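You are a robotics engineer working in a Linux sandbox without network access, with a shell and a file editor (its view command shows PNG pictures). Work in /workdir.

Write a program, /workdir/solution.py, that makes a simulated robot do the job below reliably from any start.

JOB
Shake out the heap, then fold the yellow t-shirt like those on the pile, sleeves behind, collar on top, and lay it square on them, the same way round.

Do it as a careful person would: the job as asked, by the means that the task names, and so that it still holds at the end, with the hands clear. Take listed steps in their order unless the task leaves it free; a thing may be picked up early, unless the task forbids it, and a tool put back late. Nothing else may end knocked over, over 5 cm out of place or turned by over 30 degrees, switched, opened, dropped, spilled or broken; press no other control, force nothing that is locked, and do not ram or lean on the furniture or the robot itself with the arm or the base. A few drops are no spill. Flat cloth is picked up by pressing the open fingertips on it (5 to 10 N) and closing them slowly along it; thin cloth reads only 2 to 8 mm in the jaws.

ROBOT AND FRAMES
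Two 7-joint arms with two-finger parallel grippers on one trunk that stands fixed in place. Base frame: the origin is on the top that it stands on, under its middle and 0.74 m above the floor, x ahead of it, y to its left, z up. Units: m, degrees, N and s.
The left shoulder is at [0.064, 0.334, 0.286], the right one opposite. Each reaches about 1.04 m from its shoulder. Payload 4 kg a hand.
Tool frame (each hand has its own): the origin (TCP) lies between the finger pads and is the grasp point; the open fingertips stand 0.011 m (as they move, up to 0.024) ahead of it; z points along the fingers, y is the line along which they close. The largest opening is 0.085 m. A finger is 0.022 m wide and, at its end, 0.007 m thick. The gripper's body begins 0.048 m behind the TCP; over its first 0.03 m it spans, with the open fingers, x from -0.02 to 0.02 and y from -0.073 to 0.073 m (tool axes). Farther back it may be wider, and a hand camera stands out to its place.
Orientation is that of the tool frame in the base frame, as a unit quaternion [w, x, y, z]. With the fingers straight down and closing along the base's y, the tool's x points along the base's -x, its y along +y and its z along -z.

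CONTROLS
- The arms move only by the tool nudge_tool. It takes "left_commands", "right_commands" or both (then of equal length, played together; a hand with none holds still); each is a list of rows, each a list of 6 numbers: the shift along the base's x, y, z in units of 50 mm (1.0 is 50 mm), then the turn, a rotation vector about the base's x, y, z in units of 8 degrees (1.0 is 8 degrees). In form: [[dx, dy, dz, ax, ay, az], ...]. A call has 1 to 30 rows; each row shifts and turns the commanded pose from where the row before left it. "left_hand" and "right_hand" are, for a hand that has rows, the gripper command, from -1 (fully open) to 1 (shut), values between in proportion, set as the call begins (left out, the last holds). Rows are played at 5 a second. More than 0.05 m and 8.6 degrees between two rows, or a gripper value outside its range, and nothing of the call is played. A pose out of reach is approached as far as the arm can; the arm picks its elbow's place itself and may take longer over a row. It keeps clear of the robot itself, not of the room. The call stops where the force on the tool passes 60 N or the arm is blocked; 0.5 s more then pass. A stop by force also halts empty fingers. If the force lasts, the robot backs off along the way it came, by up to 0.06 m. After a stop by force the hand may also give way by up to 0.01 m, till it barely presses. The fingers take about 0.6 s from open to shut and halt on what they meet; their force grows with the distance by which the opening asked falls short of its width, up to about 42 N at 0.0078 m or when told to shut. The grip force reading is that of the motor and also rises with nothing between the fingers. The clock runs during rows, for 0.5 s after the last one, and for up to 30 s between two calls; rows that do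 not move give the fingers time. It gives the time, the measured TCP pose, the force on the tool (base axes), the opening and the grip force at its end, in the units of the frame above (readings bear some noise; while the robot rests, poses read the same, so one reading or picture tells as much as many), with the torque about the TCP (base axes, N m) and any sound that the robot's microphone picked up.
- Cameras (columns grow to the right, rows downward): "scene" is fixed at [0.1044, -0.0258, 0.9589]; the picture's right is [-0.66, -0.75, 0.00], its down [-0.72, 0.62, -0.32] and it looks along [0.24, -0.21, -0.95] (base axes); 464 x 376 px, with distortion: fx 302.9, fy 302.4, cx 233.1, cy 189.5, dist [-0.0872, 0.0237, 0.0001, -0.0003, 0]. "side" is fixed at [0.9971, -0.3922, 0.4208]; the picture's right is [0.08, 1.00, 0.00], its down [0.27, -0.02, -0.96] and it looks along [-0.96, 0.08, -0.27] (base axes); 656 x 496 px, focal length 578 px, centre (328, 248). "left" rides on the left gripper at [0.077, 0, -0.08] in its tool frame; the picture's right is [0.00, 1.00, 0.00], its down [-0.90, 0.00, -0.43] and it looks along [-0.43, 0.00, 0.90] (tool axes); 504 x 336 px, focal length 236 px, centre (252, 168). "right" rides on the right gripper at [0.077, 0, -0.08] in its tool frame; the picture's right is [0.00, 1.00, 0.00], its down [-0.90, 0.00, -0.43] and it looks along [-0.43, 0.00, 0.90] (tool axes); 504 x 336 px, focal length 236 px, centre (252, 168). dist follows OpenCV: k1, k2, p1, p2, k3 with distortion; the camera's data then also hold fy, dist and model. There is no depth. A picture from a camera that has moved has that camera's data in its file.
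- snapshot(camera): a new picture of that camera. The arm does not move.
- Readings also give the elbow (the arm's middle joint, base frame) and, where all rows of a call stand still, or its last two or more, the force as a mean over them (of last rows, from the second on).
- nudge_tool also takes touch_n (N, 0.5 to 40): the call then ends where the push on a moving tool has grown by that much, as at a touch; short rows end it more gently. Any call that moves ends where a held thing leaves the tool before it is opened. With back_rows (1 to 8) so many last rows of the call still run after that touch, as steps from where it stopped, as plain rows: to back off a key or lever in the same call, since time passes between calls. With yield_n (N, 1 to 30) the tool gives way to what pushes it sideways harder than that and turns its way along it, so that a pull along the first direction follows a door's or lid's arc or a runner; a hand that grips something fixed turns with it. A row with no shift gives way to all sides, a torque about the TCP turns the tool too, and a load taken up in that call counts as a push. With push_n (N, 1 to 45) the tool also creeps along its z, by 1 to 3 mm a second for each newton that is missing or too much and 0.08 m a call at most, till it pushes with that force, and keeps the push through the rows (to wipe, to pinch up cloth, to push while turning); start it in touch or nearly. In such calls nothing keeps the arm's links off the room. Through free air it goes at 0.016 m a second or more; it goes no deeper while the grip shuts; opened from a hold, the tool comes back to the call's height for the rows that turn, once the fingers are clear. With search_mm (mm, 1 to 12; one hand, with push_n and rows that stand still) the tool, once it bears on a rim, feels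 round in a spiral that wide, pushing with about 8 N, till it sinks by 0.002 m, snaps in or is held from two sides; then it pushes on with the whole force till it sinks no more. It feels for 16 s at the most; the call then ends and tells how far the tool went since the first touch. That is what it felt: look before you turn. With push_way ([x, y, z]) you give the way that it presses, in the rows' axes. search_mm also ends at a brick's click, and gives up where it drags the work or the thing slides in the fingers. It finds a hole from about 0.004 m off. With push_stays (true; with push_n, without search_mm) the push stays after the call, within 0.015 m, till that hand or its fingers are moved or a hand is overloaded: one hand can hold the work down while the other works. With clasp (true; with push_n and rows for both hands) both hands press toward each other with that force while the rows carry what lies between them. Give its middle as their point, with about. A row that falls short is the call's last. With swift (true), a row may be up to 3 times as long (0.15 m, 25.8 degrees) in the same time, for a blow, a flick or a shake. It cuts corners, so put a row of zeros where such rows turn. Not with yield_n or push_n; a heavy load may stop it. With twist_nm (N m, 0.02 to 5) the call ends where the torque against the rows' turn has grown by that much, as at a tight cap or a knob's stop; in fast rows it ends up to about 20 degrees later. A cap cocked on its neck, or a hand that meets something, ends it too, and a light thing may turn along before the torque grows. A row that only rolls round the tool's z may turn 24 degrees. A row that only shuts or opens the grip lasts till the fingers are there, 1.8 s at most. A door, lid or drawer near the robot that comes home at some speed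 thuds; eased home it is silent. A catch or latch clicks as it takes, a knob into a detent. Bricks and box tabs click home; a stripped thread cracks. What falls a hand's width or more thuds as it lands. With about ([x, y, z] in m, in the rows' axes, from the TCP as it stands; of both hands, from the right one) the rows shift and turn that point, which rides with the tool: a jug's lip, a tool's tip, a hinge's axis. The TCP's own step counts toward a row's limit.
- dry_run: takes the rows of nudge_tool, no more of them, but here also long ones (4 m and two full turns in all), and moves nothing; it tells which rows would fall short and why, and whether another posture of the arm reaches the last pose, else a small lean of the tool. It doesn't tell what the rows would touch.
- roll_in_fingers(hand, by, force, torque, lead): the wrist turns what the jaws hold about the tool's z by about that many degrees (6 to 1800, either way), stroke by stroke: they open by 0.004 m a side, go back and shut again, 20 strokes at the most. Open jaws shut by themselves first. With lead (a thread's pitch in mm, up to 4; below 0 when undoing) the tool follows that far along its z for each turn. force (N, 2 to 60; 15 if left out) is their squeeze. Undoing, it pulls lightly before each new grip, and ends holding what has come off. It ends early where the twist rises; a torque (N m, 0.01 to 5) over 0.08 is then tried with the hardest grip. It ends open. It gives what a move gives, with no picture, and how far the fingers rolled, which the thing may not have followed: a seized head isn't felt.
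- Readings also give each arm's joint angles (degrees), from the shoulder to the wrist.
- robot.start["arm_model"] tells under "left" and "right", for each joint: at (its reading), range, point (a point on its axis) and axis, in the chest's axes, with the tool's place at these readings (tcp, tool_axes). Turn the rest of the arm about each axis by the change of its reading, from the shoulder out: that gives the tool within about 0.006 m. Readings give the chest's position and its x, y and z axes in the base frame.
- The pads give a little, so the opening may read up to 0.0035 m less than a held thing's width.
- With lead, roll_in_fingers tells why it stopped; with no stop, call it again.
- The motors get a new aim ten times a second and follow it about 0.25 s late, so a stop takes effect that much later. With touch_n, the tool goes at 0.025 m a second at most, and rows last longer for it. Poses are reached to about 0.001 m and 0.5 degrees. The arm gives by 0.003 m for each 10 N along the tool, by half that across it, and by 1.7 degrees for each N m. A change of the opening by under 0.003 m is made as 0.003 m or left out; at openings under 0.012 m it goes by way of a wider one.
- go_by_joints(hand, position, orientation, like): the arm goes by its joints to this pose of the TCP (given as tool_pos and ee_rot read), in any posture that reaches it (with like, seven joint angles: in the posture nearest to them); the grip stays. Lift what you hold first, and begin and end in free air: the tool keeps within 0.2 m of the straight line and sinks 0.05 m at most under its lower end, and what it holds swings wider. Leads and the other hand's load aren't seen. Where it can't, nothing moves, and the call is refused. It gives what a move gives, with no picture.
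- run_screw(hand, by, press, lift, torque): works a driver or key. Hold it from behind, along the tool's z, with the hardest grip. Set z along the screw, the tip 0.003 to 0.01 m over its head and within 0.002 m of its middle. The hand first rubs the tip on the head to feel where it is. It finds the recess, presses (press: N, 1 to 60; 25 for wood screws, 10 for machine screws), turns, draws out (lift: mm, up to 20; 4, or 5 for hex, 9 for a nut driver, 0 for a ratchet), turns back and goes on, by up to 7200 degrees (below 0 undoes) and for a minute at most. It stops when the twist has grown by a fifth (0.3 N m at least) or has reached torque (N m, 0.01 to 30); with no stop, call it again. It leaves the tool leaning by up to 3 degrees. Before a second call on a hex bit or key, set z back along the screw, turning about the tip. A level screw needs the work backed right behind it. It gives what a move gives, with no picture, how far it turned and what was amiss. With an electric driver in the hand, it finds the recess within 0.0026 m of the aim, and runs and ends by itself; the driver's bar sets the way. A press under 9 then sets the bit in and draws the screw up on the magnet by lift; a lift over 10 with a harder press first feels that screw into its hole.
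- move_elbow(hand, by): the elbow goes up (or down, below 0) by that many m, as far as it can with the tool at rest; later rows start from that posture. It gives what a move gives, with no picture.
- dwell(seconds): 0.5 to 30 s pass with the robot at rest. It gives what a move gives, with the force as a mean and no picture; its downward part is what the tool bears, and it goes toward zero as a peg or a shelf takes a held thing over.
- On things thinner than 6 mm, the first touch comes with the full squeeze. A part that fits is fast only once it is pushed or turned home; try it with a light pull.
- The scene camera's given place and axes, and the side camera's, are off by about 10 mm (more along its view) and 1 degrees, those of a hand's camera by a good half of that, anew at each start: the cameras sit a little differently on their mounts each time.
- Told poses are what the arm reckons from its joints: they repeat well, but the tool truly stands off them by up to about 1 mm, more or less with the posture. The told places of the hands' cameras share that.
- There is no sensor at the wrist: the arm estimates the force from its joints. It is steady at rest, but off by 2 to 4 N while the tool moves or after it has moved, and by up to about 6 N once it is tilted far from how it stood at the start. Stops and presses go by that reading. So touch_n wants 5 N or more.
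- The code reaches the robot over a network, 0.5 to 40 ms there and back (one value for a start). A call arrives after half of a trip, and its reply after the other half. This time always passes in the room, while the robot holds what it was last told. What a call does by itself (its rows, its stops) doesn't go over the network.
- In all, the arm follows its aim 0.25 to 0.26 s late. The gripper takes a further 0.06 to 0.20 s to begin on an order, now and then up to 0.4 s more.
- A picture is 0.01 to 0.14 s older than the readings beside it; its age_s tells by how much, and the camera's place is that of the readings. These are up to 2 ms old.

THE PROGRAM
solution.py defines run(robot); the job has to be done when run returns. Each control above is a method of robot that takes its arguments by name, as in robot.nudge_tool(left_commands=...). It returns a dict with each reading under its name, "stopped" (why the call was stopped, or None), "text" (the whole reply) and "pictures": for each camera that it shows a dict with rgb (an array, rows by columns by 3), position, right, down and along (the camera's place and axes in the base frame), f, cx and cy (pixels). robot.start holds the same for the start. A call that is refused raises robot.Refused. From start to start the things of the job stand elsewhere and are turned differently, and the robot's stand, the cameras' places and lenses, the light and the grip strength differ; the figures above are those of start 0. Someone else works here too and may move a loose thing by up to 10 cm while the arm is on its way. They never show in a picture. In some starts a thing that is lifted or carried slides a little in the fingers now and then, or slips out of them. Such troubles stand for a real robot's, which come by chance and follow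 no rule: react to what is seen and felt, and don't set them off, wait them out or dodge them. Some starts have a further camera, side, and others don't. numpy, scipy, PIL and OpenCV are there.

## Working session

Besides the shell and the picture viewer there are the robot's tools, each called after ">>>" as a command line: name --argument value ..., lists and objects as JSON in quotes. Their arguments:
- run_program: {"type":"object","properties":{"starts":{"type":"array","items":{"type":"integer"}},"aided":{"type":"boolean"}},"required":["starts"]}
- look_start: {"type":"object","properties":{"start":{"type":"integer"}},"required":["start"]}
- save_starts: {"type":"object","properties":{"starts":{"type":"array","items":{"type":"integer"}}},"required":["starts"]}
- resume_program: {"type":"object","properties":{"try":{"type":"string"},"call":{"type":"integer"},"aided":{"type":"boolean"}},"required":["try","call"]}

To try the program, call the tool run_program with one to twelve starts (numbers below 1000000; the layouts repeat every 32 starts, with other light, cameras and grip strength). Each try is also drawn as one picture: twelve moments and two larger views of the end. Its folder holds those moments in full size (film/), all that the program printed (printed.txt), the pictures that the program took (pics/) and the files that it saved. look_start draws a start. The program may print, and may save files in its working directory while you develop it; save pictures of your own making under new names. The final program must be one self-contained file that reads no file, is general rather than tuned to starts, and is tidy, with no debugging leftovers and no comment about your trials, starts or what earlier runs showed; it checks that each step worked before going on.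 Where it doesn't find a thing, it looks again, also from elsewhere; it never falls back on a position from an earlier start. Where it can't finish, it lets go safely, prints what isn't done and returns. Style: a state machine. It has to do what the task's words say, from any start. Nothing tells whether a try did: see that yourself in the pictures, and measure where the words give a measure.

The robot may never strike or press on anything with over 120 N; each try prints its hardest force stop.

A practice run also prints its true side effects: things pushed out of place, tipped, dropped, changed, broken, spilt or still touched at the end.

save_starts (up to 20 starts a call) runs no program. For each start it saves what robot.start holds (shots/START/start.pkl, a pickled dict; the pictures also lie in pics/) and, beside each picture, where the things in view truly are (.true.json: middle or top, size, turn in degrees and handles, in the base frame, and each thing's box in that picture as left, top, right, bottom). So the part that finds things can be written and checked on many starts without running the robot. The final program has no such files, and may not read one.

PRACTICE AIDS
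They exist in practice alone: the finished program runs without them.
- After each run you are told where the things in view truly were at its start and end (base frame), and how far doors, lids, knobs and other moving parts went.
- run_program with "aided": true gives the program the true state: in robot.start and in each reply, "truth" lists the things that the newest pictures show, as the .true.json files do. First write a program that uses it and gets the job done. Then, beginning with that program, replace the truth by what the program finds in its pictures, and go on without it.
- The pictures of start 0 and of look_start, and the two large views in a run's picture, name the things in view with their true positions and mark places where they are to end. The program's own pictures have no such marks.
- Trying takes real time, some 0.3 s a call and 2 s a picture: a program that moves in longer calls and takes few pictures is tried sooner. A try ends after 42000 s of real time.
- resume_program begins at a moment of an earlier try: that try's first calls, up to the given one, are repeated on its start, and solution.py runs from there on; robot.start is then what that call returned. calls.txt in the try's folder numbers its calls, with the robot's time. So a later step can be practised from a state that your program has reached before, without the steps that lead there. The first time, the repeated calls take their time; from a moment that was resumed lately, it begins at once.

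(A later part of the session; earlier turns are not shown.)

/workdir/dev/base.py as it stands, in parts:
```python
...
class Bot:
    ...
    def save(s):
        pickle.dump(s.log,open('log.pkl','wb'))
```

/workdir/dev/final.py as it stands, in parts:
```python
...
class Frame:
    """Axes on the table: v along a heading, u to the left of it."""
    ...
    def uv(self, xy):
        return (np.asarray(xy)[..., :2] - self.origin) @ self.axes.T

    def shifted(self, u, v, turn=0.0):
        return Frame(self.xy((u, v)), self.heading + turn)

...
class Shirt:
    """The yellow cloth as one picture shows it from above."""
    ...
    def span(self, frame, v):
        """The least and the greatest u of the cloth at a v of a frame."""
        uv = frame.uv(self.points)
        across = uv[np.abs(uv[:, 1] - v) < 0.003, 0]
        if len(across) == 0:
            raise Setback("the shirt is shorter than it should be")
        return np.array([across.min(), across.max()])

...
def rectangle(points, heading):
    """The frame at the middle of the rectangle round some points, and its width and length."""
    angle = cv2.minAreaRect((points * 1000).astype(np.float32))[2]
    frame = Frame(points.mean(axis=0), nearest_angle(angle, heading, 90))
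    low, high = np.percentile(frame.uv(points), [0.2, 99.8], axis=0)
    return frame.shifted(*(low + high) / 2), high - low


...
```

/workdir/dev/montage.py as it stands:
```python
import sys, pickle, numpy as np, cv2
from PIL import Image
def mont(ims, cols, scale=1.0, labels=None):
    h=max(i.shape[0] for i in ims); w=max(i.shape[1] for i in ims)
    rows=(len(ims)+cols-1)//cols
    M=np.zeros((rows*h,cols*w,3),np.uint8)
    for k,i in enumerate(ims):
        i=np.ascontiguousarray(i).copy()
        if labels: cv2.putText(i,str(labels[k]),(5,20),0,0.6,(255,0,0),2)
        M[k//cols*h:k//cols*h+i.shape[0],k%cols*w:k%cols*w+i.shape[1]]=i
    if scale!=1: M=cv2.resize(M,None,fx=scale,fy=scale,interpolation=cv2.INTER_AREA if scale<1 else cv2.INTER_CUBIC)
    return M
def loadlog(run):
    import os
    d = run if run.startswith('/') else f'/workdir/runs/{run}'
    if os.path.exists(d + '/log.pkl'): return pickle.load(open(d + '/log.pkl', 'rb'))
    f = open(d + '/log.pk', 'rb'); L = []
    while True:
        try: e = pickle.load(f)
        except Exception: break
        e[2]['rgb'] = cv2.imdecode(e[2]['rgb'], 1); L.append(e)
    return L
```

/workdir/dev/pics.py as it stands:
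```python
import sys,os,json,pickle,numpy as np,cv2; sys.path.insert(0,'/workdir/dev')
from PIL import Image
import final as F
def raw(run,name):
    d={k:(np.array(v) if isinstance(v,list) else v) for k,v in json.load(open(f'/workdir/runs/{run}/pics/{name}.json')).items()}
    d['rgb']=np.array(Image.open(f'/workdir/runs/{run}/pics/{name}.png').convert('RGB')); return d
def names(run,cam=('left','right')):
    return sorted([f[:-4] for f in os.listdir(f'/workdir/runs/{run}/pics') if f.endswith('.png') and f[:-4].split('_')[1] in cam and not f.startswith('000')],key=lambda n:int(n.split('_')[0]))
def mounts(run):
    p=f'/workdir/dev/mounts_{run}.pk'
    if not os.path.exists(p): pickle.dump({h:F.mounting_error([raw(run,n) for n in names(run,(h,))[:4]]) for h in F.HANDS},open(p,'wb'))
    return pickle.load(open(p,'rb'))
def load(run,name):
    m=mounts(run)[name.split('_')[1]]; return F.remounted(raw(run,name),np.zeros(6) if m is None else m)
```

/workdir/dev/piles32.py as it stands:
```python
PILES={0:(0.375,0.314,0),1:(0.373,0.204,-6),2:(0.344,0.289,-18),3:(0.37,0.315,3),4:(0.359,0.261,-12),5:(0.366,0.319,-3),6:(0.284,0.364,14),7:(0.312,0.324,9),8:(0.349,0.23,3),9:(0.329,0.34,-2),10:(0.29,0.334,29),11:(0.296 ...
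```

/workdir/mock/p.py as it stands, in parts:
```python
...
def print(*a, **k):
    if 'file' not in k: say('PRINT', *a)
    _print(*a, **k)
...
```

View /workdir/view/e1.png

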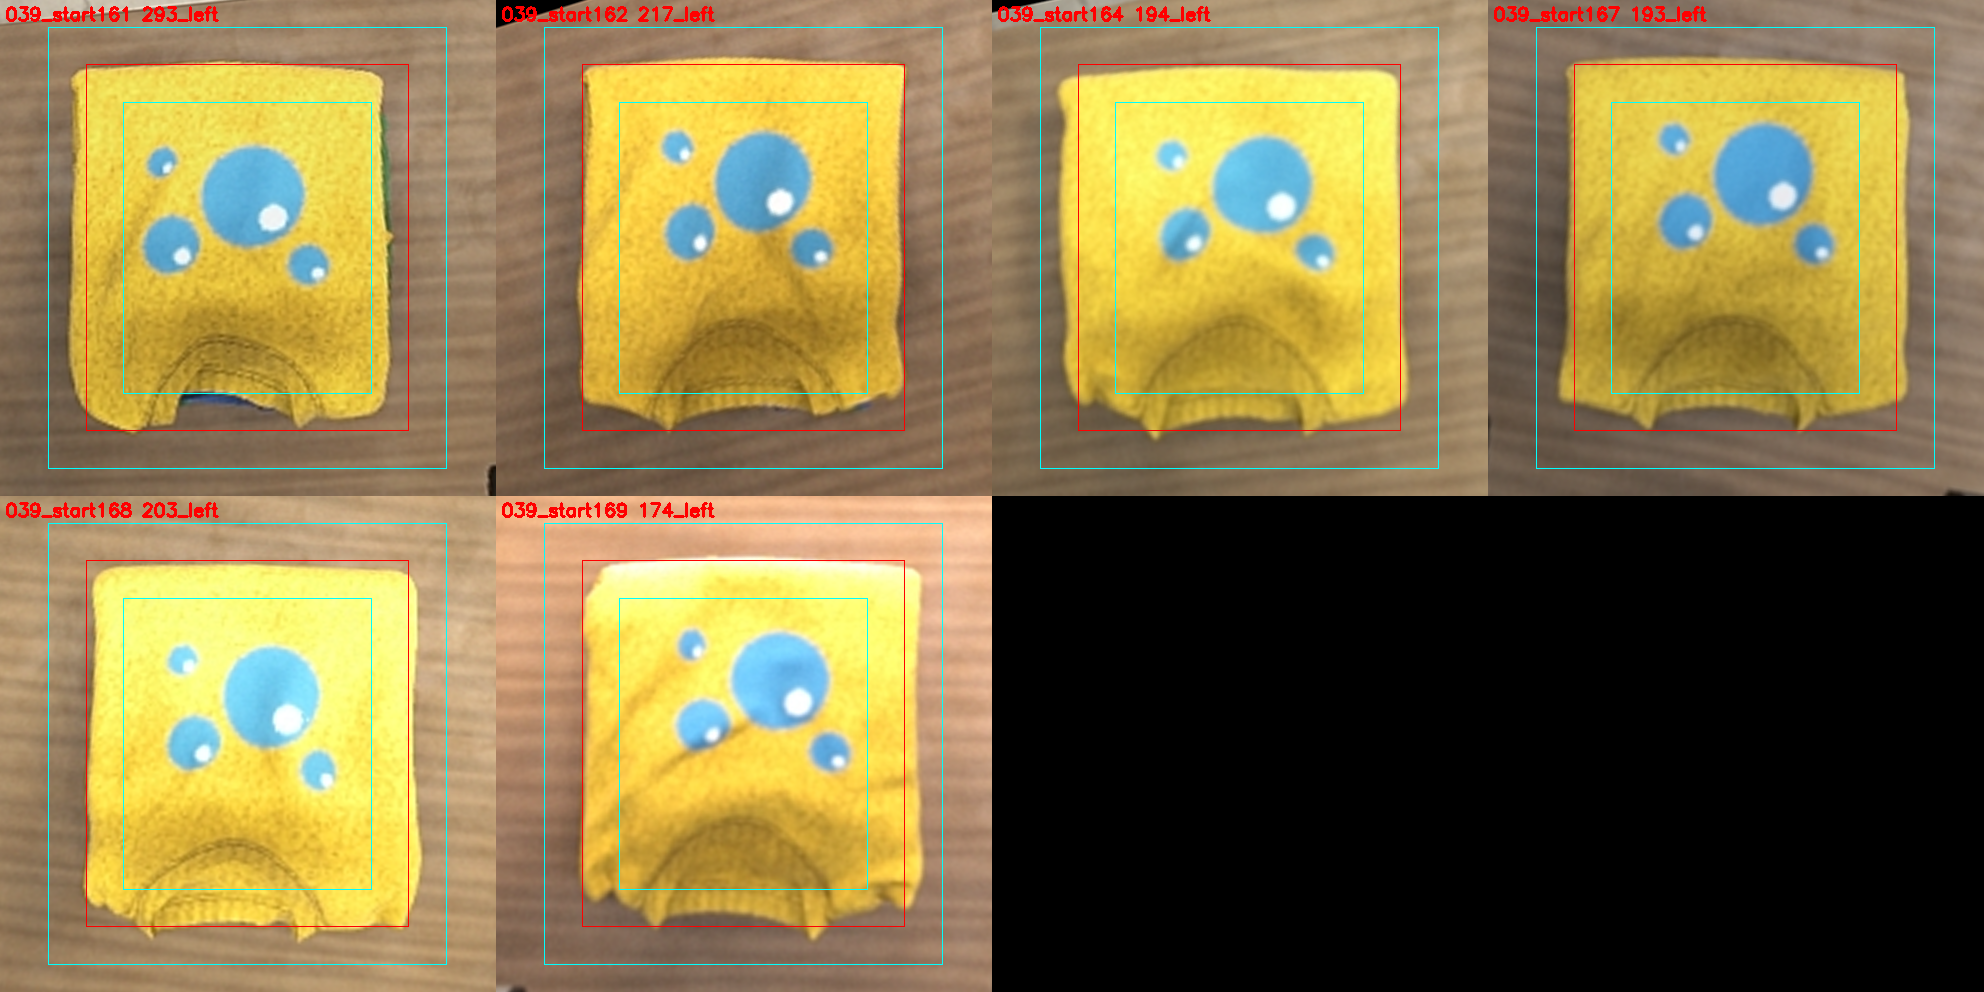

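View /workdir/view/e2.png

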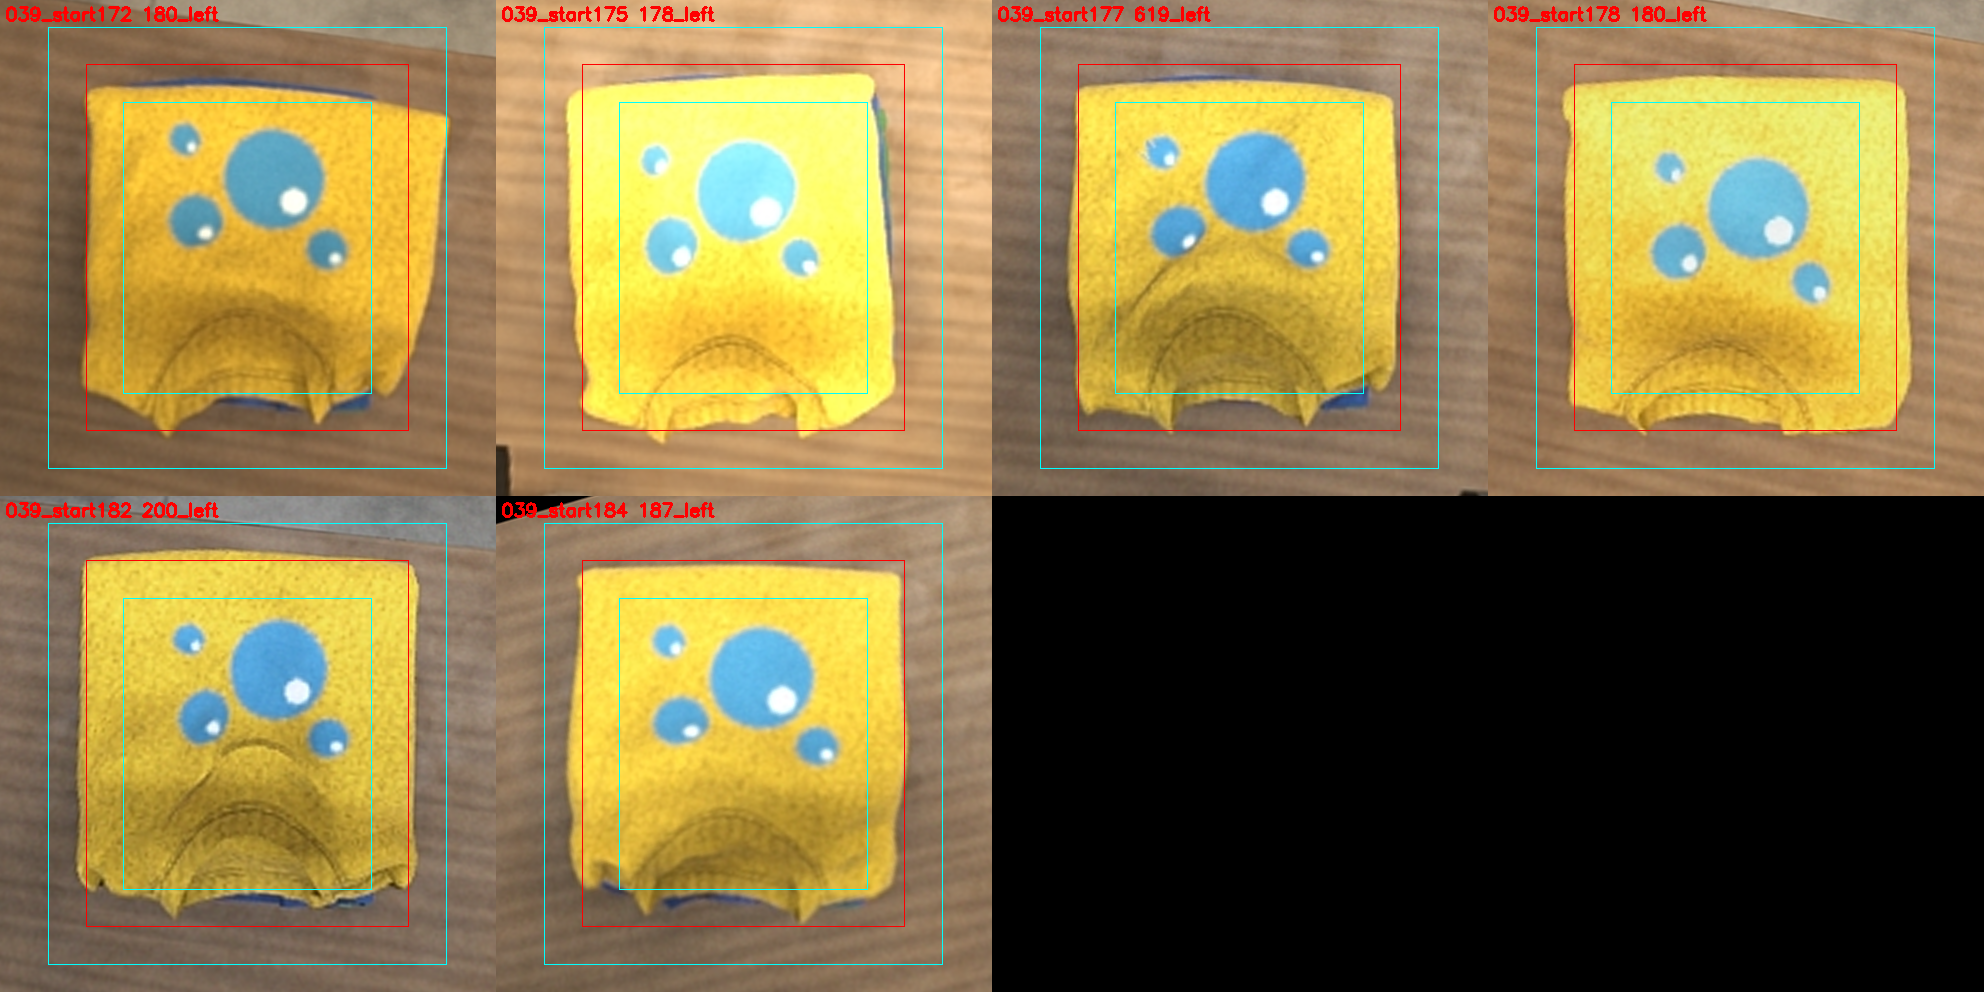

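```bash
cd /workdir/dev; cp final.py final_v10_batch039.py; cat lastr.py; cat seq.py; ls ../runs/039_start172/pics | grep -v json | tail -22 | tr '\n' ' '; echo; ls ../runs/039_start177/pics | grep -v json | tr '\n' ' '
```

```text
"""lastr.py k cols runs... : the last k right-hand pictures of each run"""
from pics import *
from montage import mont
ims=[];lab=[]; idx=[int(i) for i in sys.argv[1].split(',')]
for run in sys.argv[3:]:
    N=names(run,('right',))
    for i in idx:
        n=N[-i]; ims.append(raw(run,n)['rgb']); lab.append(f'{run[-3:]} {n}')
Image.fromarray(mont(ims,int(sys.argv[2]),0.95,lab)).save('/workdir/view/a.png')
"""seq.py run from to : calls with the fingertip pose at each picture"""
from pics import *
from scipy.spatial.transform import Rotation as R
run,a,b=sys.argv[1],int(sys.argv[2]),int(sys.argv[3])
def tip(p):
    cam=np.array([p['right'],p['down'],p['along']]).T; loc=np.array([[0,1,0],[-0.903,0,-0.43],[-0.43,0,0.903]]).T
    T=cam@np.linalg.inv(loc); pos=p['position']-T@np.array([0.077,0,-0.08]); axis=T[:,2]; lean=F.lean_of(axis)
    yaw=F.heading_of(R.from_rotvec([lean[1],-lean[0],0],degrees=True).inv().apply(T[:,0]))
    return np.round(pos+0.024*axis,3).tolist(), round(yaw), np.round(lean).astype(int).tolist()
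N=dict(zip([int(l.split()[0]) for l in open(f'/workdir/runs/{run}/calls.txt') if 'snapshot' in l],names(run)))
out=[];t0=0
for l in open(f'/workdir/runs/{run}/calls.txt'):
    w=l.split(); k=int(w[0]); t=float(w[1])
    if a<=k<=b:
        if w[3]=='snapshot':
            n=N.get(k)
            out.append(f'\n  {k} t{t} {n} {tip(raw(run,n)) if n else ""} ') if abs(tip(raw(run,n))[2][1])<80 else out.append('o')
        else: out.append(f'{k}:{w[3][:5]}({t-t0:.1f}) ')
    t0=t
print(''.join(out).replace('\n\n','\n'))
054_left.png 056_left.png 064_right.png 067_right.png 069_right.png 071_right.png 073_right.png 085_right.png 088_left.png 089_right.png 101_right.png 105_left.png 106_right.png 120_left.png 121_right.png 132_right.png 143_right.png 156_left.png 157_right.png 168_right.png 170_right.png 180_left.png 
000_left.png 000_right.png 000_scene.png 000_side.png 003_left.png 004_right.png 007_left.png 008_right.png 010_left.png 011_right.png 013_left.png 014_right.png 018_right.png 019_left.png 023_left.png 031_right.png 033_right.png 035_right.png 037_right.png 045_left.png 047_left.png 049_left.png 052_left.png 054_left.png 056_left.png 067_right.png 075_right.png 078_right.png 080_right.png 082_right.png 090_left.png 092_left.png 094_left.png 096_left.png 098_left.png 101_left.png 103_left.png 113_right.png 117_left.png 118_right.png 129_right.png 132_left.png 133_right.png 148_left.png 149_right.png 160_right.png 172_right.png 184_left.png 185_right.png 197_right.png 200_right.png 204_right.png 206_right.png 210_right.png 213_right.png 222_left.png 227_left.png 228_right.png 231_left.png 239_right.png 241_right.png 243_right.png 245_right.png 256_left.png 258_left.png 260_left.png 262_left.png 268_right.png 270_right.png 272_right.png 275_right.png 281_left.png 283_left.png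 285_left.png 287_left.png 289_left.png 291_left.png 293_left.png 302_right.png 304_right.png 314_right.png 317_left.png 318_right.png 332_left.png 333_right.png 343_right.png 355_right.png 367_left.png 368_right.png 379_right.png 381_right.png 391_left.png 396_left.png 397_right.png 400_left.png 407_right.png 409_right.png 412_right.png 414_right.png 423_left.png 425_left.png 427_left.png 429_left.png 438_right.png 445_right.png 447_right.png 449_right.png 452_right.png 458_left.png 460_left.png 462_left.png 464_left.png 466_left.png 468_left.png 470_left.png 479_right.png 486_right.png 489_left.png 498_right.png 500_right.png 502_right.png 504_right.png 506_right.png 508_right.png 514_left.png 516_left.png 518_left.png 520_left.png 522_left.png 530_right.png 533_right.png 542_right.png 545_left.png 546_right.png 558_left.png 559_right.png 569_right.png 579_right.png 591_left.png 592_right.png 602_right.png 604_right.png 608_right.png 610_right.png 619_left.png 
```

View /workdir/runs/039_start172/film.png

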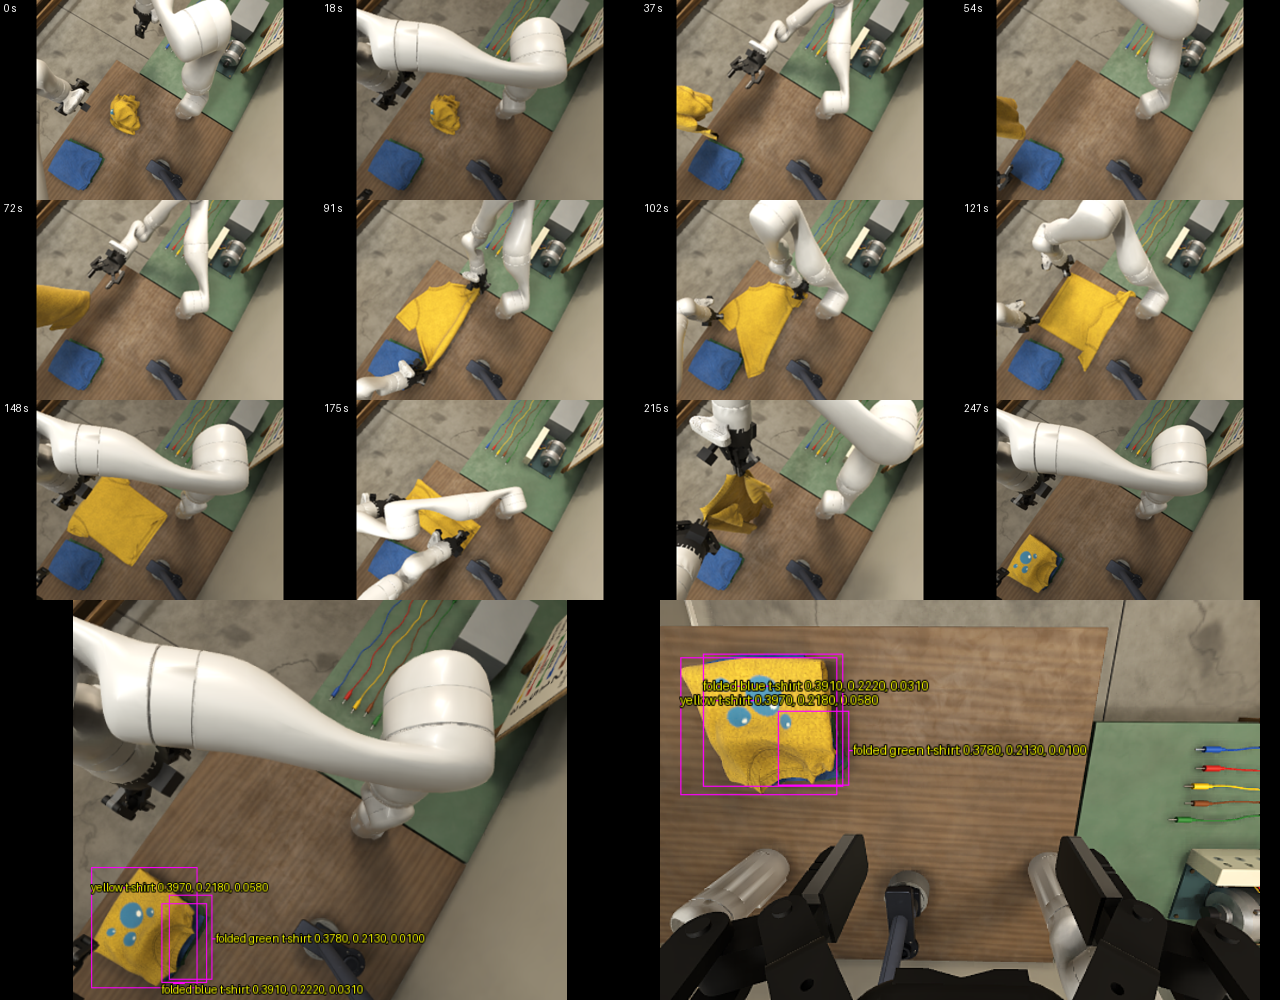

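```bash
cd /workdir/dev; cat > sel.py <<'E'
"""sel.py cols scale run:name,name ... : chosen pictures"""
from pics import *
from montage import mont
ims=[];lab=[]
for a in sys.argv[3:]:
    run,_,sel=a.partition(':')
    for n in sel.split(','):
        ims.append(raw(run,n)['rgb']); lab.append(f'{run[-3:]} {n}')
Image.fromarray(mont(ims,int(sys.argv[1]),float(sys.argv[2]),lab)).save('/workdir/view/a.png')
E
python3 sel.py 4 0.95 039_start172:157_right,168_right,170_right,180_left 039_start177:185_right,197_right,200_right,204_right,206_right,210_right,213_right,222_left,368_right,379_right,381_right,391_left
```

```text
(no output)
```

View /workdir/view/a.png

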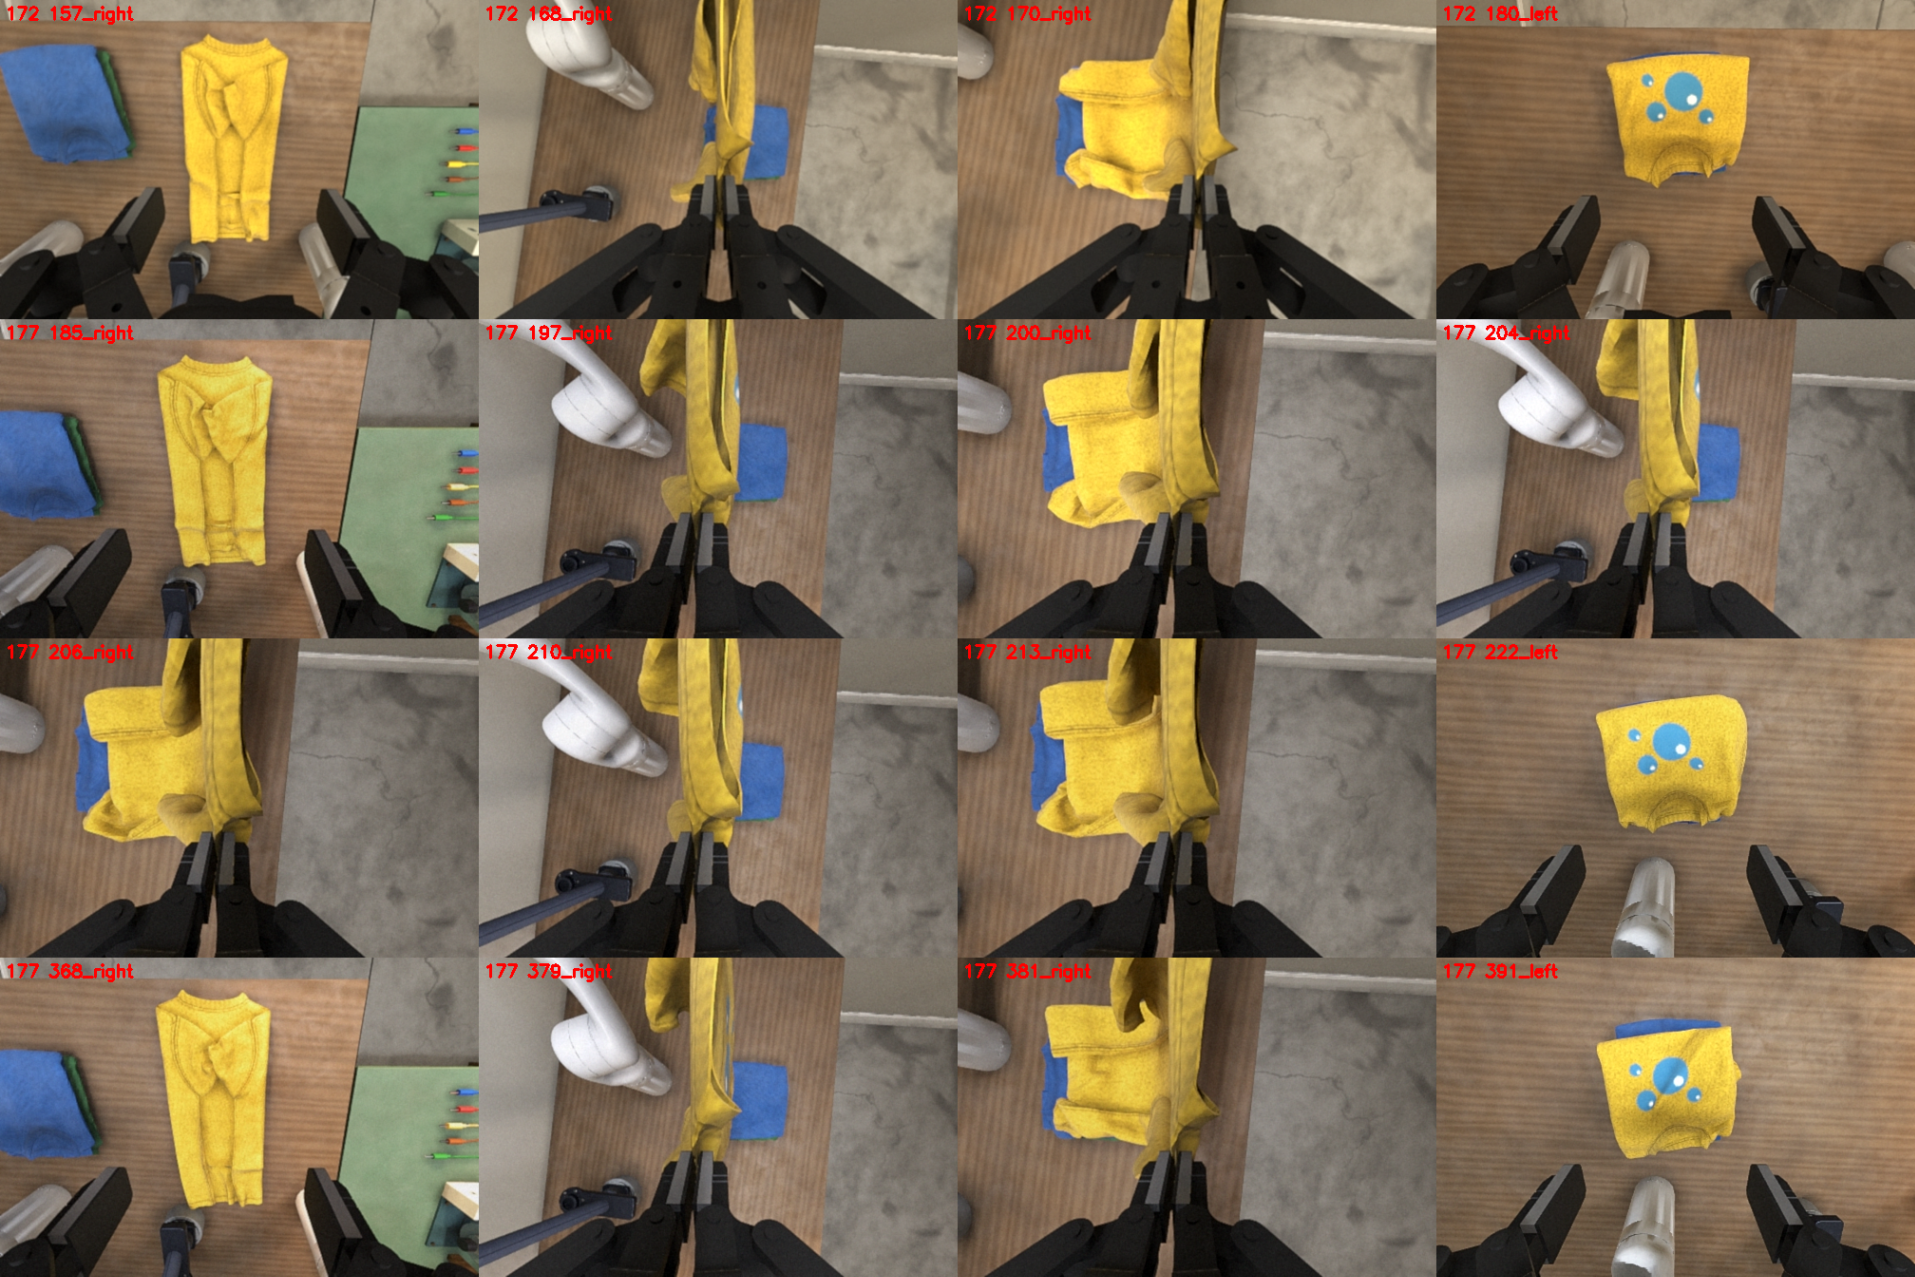

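```bash
cd /workdir/dev; python3 lastr.py 2,1 4 039_start161 039_start162 039_start164 039_start167 039_start168 039_start169 039_start175 039_start178 039_start182 039_start184
```

```text
(no output)
```

View /workdir/view/a.png

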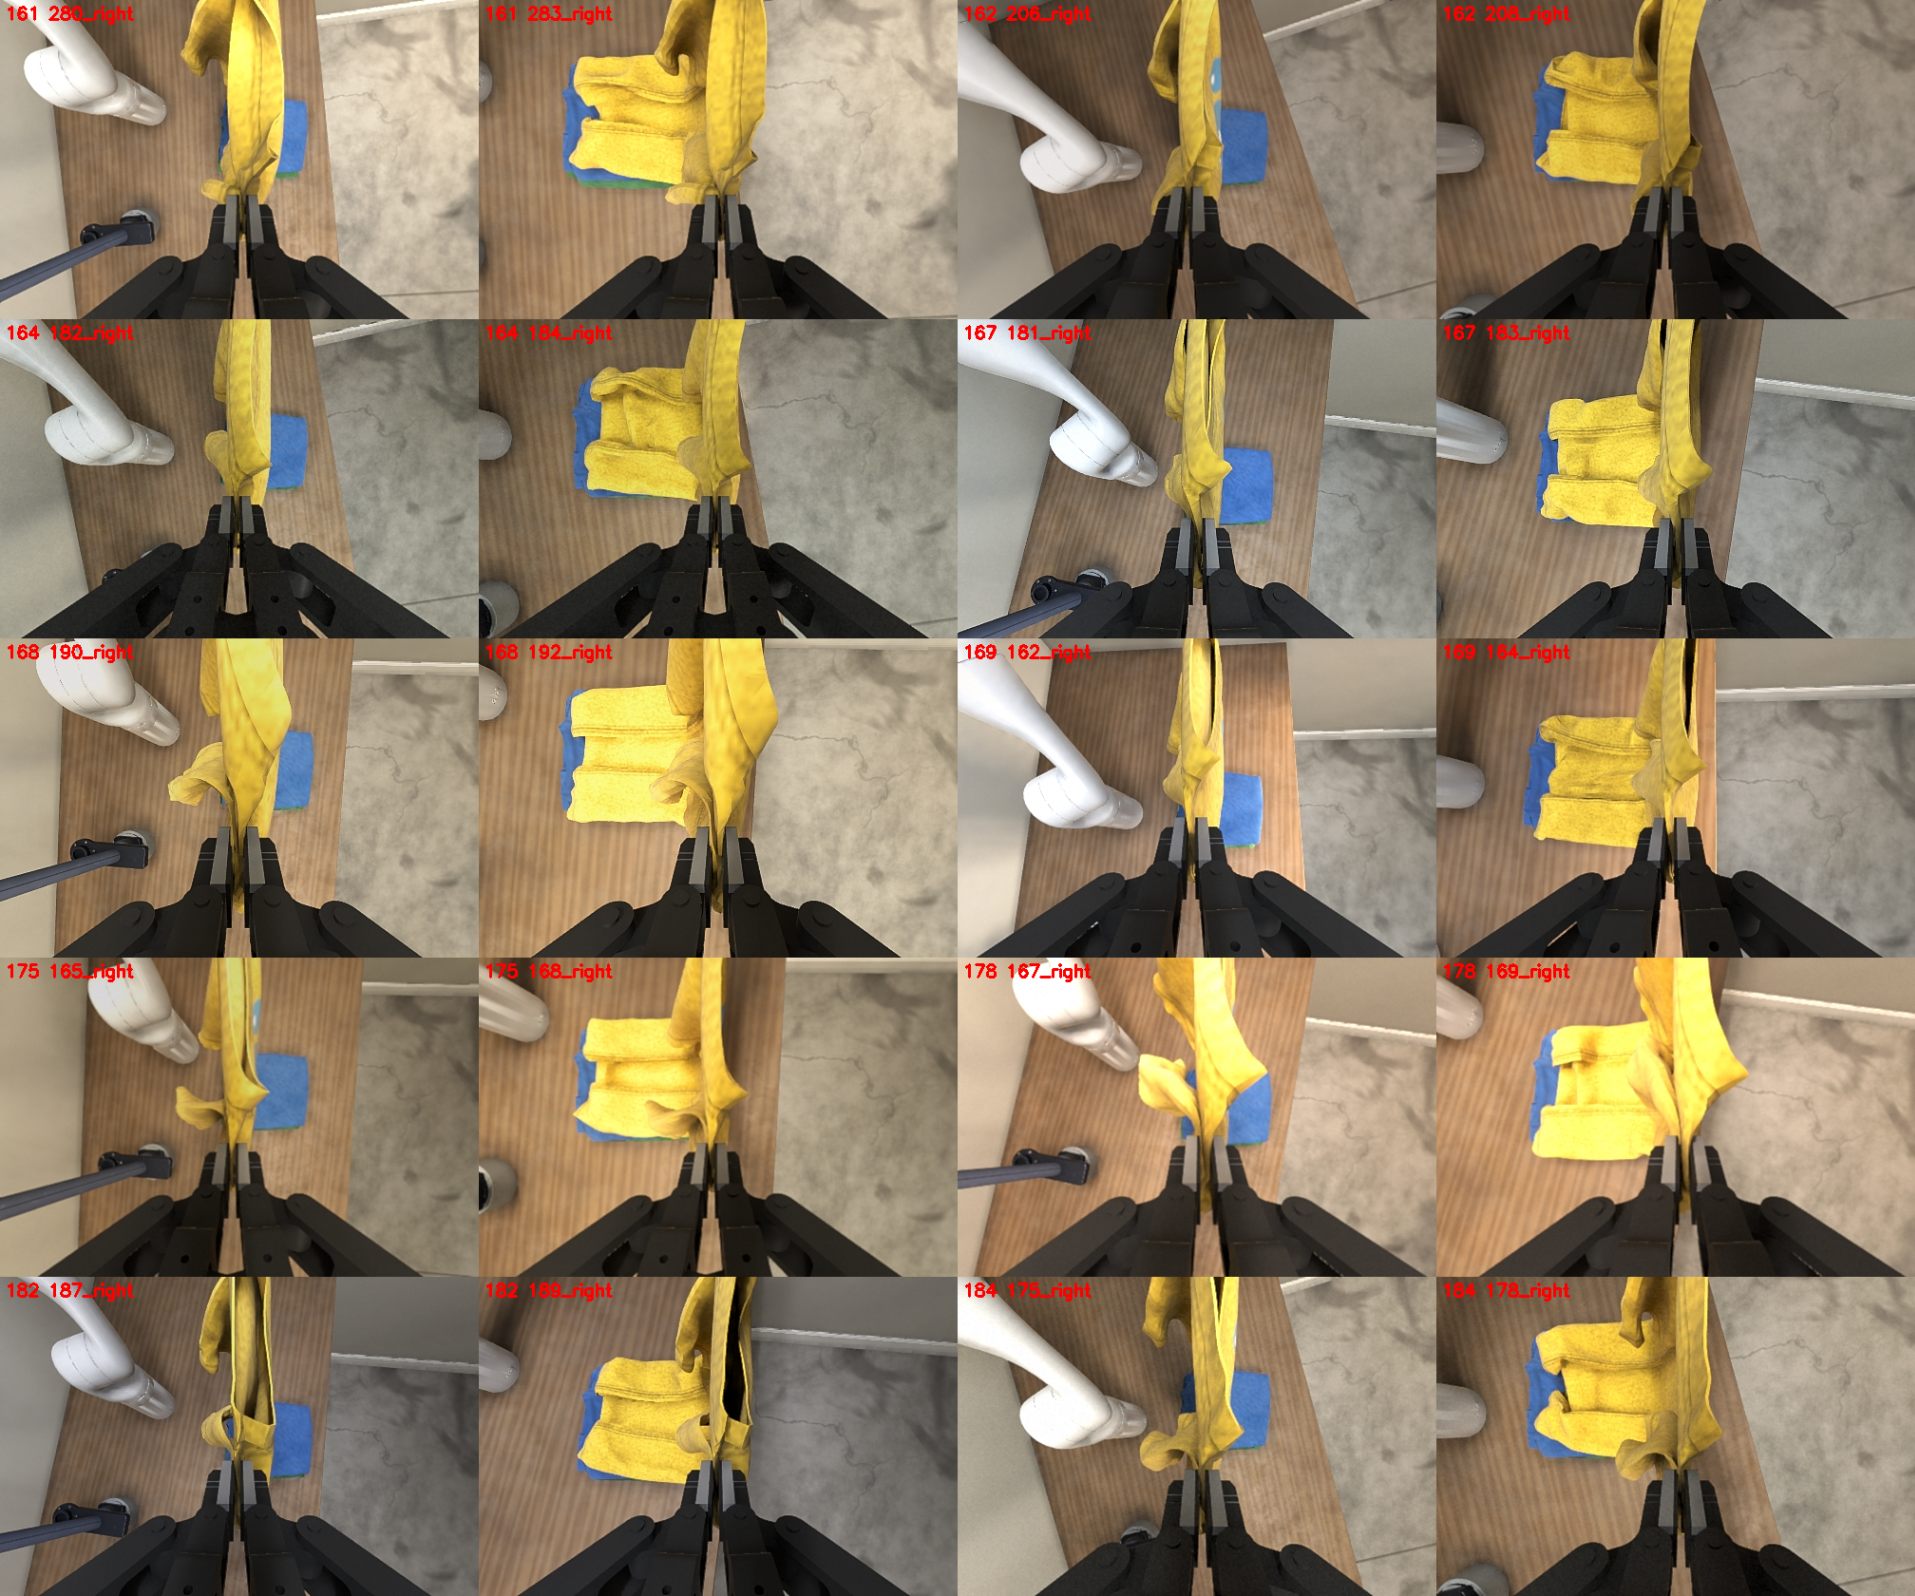

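```bash
cd /workdir/dev; sed -n 1,30p pics.py; cat > edge.py <<'E'
from pics import *
from piles32 import PILES
import glob,os
runs=sorted(os.path.basename(p) for p in glob.glob('/workdir/runs/0[23]*_start1[0-9][0-9]') if os.path.basename(p)[:3] in ('029','039'))
extra=[('039_start177','222_left'),('039_start177','391_left')]
for run,n in [(r,None) for r in runs]+extra:
    n=n or names(run,('left',))[-1]
    pic=load(run,n); t=PILES[int(run.split('start')[1])%32]; fr=F.Frame(t[:2],t[2])
    s=F.Shirt(pic,0.049)
    if s.area<0.02: print(run,'none'); continue
    rf,size=F.rectangle(s.points,fr.heading)
    out=[]
    for f in (rf,F.Frame(rf.origin,fr.heading)):
        sides=np.array([s.span(f,v) for v in np.arange(-size[1]/2+0.035,size[1]/2-0.02,0.004)])
        g=f.shifted(0,0,90); 
        far=np.array([s.span(g,v) for v in np.arange(-size[0]/2+0.03,size[0]/2-0.03,0.004)])[:,0]
        out.append((np.r_[np.ptp(sides,axis=0),np.ptp(far)]*1000).round().astype(int).tolist())
        if f is rf: stick=(np.array([np.median(sides[:,0])-sides[:,0].min(),sides[:,1].max()-np.median(sides[:,1])])*1000).round()
    low,high=np.percentile(fr.uv(s.points),[0.2,99.8],axis=0); S=np.array([.215,.244])
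    print(run,n,'ptp own',out[0],'pile',out[1],'stick',stick,'edges %.0f size %.0f'%(1000*np.abs([low+S/2,high-S/2]).max(),1000*np.abs(high-low-S).max()),'fill %.2f'%(s.area/np.prod(high-low)))
E
python3 edge.py
```

```text
import sys,os,json,pickle,numpy as np,cv2; sys.path.insert(0,'/workdir/dev')
from PIL import Image
import final as F
def raw(run,name):
    d={k:(np.array(v) if isinstance(v,list) else v) for k,v in json.load(open(f'/workdir/runs/{run}/pics/{name}.json')).items()}
    d['rgb']=np.array(Image.open(f'/workdir/runs/{run}/pics/{name}.png').convert('RGB')); return d
def names(run,cam=('left','right')):
    return sorted([f[:-4] for f in os.listdir(f'/workdir/runs/{run}/pics') if f.endswith('.png') and f[:-4].split('_')[1] in cam and not f.startswith('000')],key=lambda n:int(n.split('_')[0]))
def mounts(run):
    p=f'/workdir/dev/mounts_{run}.pk'
    if not os.path.exists(p): pickle.dump({h:F.mounting_error([raw(run,n) for n in names(run,(h,))[:4]]) for h in F.HANDS},open(p,'wb'))
    return pickle.load(open(p,'rb'))
def load(run,name):
    m=mounts(run)[name.split('_')[1]]; return F.remounted(raw(run,name),np.zeros(6) if m is None else m)
029_start128 422_left ptp own [3, 11, 18] pile [6, 8, 14] stick [2. 5.] edges 7 size 14 fill 0.95
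029_start129 1034_left ptp own [10, 92, 16] pile [12, 104, 17] stick [2. 6.] edges 290 size 174 fill 0.87
029_start131 181_left ptp own [16, 4, 9] pile [17, 8, 7] stick [12.  1.] edges 15 size 22 fill 0.92
029_start133 506_left ptp own [4, 10, 8] pile [5, 11, 8] stick [2. 5.] edges 5 size 8 fill 0.96
029_start138 195_left ptp own [16, 8, 6] pile [20, 5, 5] stick [3. 2.] edges 18 size 22 fill 0.93
029_start139 197_left ptp own [20, 4, 8] pile [23, 9, 12] stick [13.  2.] edges 13 size 13 fill 0.93
029_start141 233_left ptp own [8, 7, 8] pile [8, 8, 8] stick [3. 2.] edges 6 size 8 fill 0.96
029_start142 209_left ptp own [8, 7, 6] pile [5, 8, 5] stick [4. 2.] edges 6 size 8 fill 0.97
029_start147 194_left ptp own [3, 20, 6] pile [9, 25, 9] stick [1. 2.] edges 15 size 22 fill 0.94
029_start151 216_left ptp own [5, 8, 7] pile [6, 8, 7] stick [3. 3.] edges 8 size 8 fill 0.97
029_start155 180_left ptp own [7, 7, 4] pile [7, 9, 7] stick [4. 2.] edges 6 size 5 fill 0.95
029_start156 173_left ptp own [7, 3, 4] pile [5, 5, 4] stick [3. 2.] edges 14 size 7 fill 0.96
039_start161 293_left ptp own [9, 5, 6] pile [8, 6, 6] stick [2. 2.] edges 13 size 3 fill 0.95
039_start162 217_left ptp own [5, 4, 6] pile [6, 5, 5] stick [3. 3.] edges 10 size 7 fill 0.97
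039_start164 194_left ptp own [4, 7, 7] pile [7, 6, 6] stick [2. 2.] edges 12 size 14 fill 0.96
039_start167 193_left ptp own [5, 5, 6] pile [4, 6, 7] stick [2. 3.] edges 8 size 13 fill 0.97
039_start168 203_left ptp own [11, 4, 5] pile [8, 10, 6] stick [8. 1.] edges 6 size 6 fill 0.97
039_start169 174_left ptp own [8, 6, 4] pile [6, 7, 4] stick [6. 3.] edges 9 size 8 fill 0.96
039_start172 180_left ptp own [30, 6, 12] pile [31, 7, 13] stick [9. 4.] edges 22 size 23 fill 0.89
039_start175 178_left ptp own [7, 7, 4] pile [17, 15, 8] stick [4. 3.] edges 10 size 6 fill 0.94
039_start177 619_left ptp own [4, 8, 6] pile [4, 8, 6] stick [1. 4.] edges 13 size 22 fill 0.95
039_start178 180_left ptp own [4, 7, 5] pile [6, 8, 5] stick [2. 2.] edges 9 size 13 fill 0.97
039_start182 200_left ptp own [4, 4, 5] pile [6, 4, 6] stick [2. 2.] edges 16 size 10 fill 0.97
039_start184 187_left ptp own [11, 7, 8] pile [8, 10, 5] stick [4. 2.] edges 12 size 16 fill 0.94
039_start177 222_left ptp own [21, 9, 8] pile [17, 15, 13] stick [5. 3.] edges 23 size 35 fill 0.92
039_start177 391_left ptp own [21, 5, 7] pile [17, 12, 9] stick [12.  3.] edges 29 size 24 fill 0.91
```

```bash
cd /workdir/dev; cat mklift.py; cat mkres2.py; cat build.sh; cat wv.py; python3 seq.py 039_start172 118 149; echo; python3 seq.py 039_start177 140 185
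```

```text
"""mklift.py RUN [extra python file] -> solution.py resuming at TAKE_SHOULDERS with pictures at each carry row"""
import sys,subprocess
from pics import mounts
run=sys.argv[1]; extra=open(sys.argv[2]).read() if len(sys.argv)>2 else ''
M={h:m.tolist() for h,m in mounts(run).items()}
open('/workdir/dev/cfg_res.py','w').write(f'''
def WATCH(state, k): return False
def HALT(job): return job.state.name in ('RECOVER',)
STEPWISE = False
_carry = Job.carry
def carry(s, frame, way, step=0.045):
    for part in ([[row] for row in way] if STEPWISE else [way]):
        _carry(s, frame, part, step)
        for c in ('scene', 'right', 'left'): s.arms.robot.snapshot(c, 'w')
Job.carry = carry
def SETUP(job):
    job.arms.robot.cams = ['scene']
    job.arms.mounts = {{h: np.array(m) for h, m in {M}.items()}}
    job.heaped = False; job.state = State.TAKE_SHOULDERS
    job.see_pile()
{extra}
''')
subprocess.run('sh /workdir/dev/build.sh res solution.py',shell=True)
"""mkres2.py RUN STATE HALTEXPR [extra python] -> solution.py that resumes a clean run at STATE"""
import sys,subprocess
from pics import mounts
run,state,halt=sys.argv[1:4]; extra=sys.argv[4] if len(sys.argv)>4 else ''
M={h:m.tolist() for h,m in mounts(run).items()}
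open('/workdir/dev/cfg_res.py','w').write(f'''
def WATCH(state, k): return False
def HALT(job): return {halt}
def SETUP(job):
    job.arms.robot.cams = ['scene']
    say('JOINTS', job.arms.angles('left'), job.arms.angles('right'))
    job.arms.mounts = {{h: np.array(m) for h, m in {M}.items()}}
    job.heaped = False; job.state = State.{state}
    {extra}
''')
subprocess.run('sh /workdir/dev/build.sh res solution.py',shell=True)
#!/bin/sh
# build.sh cfg out
cd /workdir; cat dev/final.py dev/tail.py dev/cfg_$1.py > $2
"""wv.py run cam cols [from to] [crop]: watch pictures of a camera"""
from montage import *
L=[e for e in loadlog(sys.argv[1]) if e[1]==sys.argv[2]]
if len(sys.argv)>5: L=L[int(sys.argv[4]):int(sys.argv[5])]
Image.fromarray(mont([e[2]['rgb'] for e in L],int(sys.argv[3]),float(sys.argv[6]) if len(sys.argv)>6 else 0.95,[f'{i} {e[0][:9]}' for i,e in enumerate(L)])).save('/workdir/view/a.png')
118:nudge(2.2) 119:nudge(1.0) 120:nudge(1.1) 121:nudge(5.5) 122:nudge(1.4) 123:nudge(1.1) 124:nudge(1.0) 125:nudge(2.6) 126:move_(2.2) 127:go_by(6.1) 
  128 t201.2 156_left ([0.371, 0.225, 0.336], 0, [11, 0]) 
  129 t201.3 157_right ([0.383, -0.129, 0.369], 0, [7, 0]) 130:nudge(3.7) 131:nudge(0.9) 132:nudge(1.1) 133:nudge(3.0) 134:nudge(1.7) 135:nudge(3.2) 136:nudge(2.9) 137:move_(1.7) 138:dwell(1.6) 
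  139 t221.1 168_right ([0.36, 0.142, 0.514], 96, [-6, 27]) 140:nudge(3.7) 
  141 t224.9 170_right ([0.558, 0.163, 0.278], 96, [-6, 26]) 142:move_(3.0) 143:nudge(3.8) 144:nudge(1.1) 145:nudge(3.1) 146:nudge(2.7) 147:move_(1.2) 148:go_by(7.5) 
  149 t247.3 180_left ([0.371, 0.225, 0.336], 0, [11, 0]) 

140:nudge(0.9) 141:nudge(1.3) 142:nudge(3.0) 143:go_by(2.6) 
  144 t215.6 172_right ([0.38, -0.131, 0.444], 0, [5, 0]) 145:nudge(2.4) 146:nudge(0.9) 147:nudge(1.1) 148:nudge(2.1) 149:nudge(1.3) 150:nudge(0.9) 151:nudge(1.0) 152:nudge(2.6) 153:move_(2.1) 154:go_by(6.1) 
  155 t236.1 184_left ([0.3, 0.288, 0.336], 0, [11, 0]) 
  156 t236.2 185_right ([0.38, -0.131, 0.37], 0, [7, 0]) 157:nudge(4.5) 158:nudge(1.0) 159:nudge(1.1) 160:nudge(5.5) 161:nudge(0.9) 162:nudge(3.4) 163:nudge(3.0) 164:move_(1.7) 165:dwell(1.5) 
  166 t258.8 197_right ([0.277, 0.201, 0.511], 94, [-6, 27]) 167:nudge(3.8) 
  168 t262.6 200_right ([0.473, 0.218, 0.278], 94, [-6, 24]) 169:nudge(3.1) 170:nudge(0.7) 171:dwell(1.5) 
  172 t267.9 204_right ([0.287, 0.203, 0.506], 94, [-6, 27]) 173:nudge(3.1) 
  174 t271.0 206_right ([0.487, 0.218, 0.273], 94, [-6, 24]) 175:nudge(3.2) 176:nudge(0.7) 177:dwell(1.5) 
  178 t276.4 210_right ([0.287, 0.203, 0.505], 94, [-6, 27]) 179:nudge(3.1) 
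  180 t279.5 213_right ([0.486, 0.217, 0.269], 94, [-5, 24]) 181:move_(1.9) 182:nudge(3.7) 183:nudge(1.1) 184:nudge(2.8) 185:nudge(2.3) 
```

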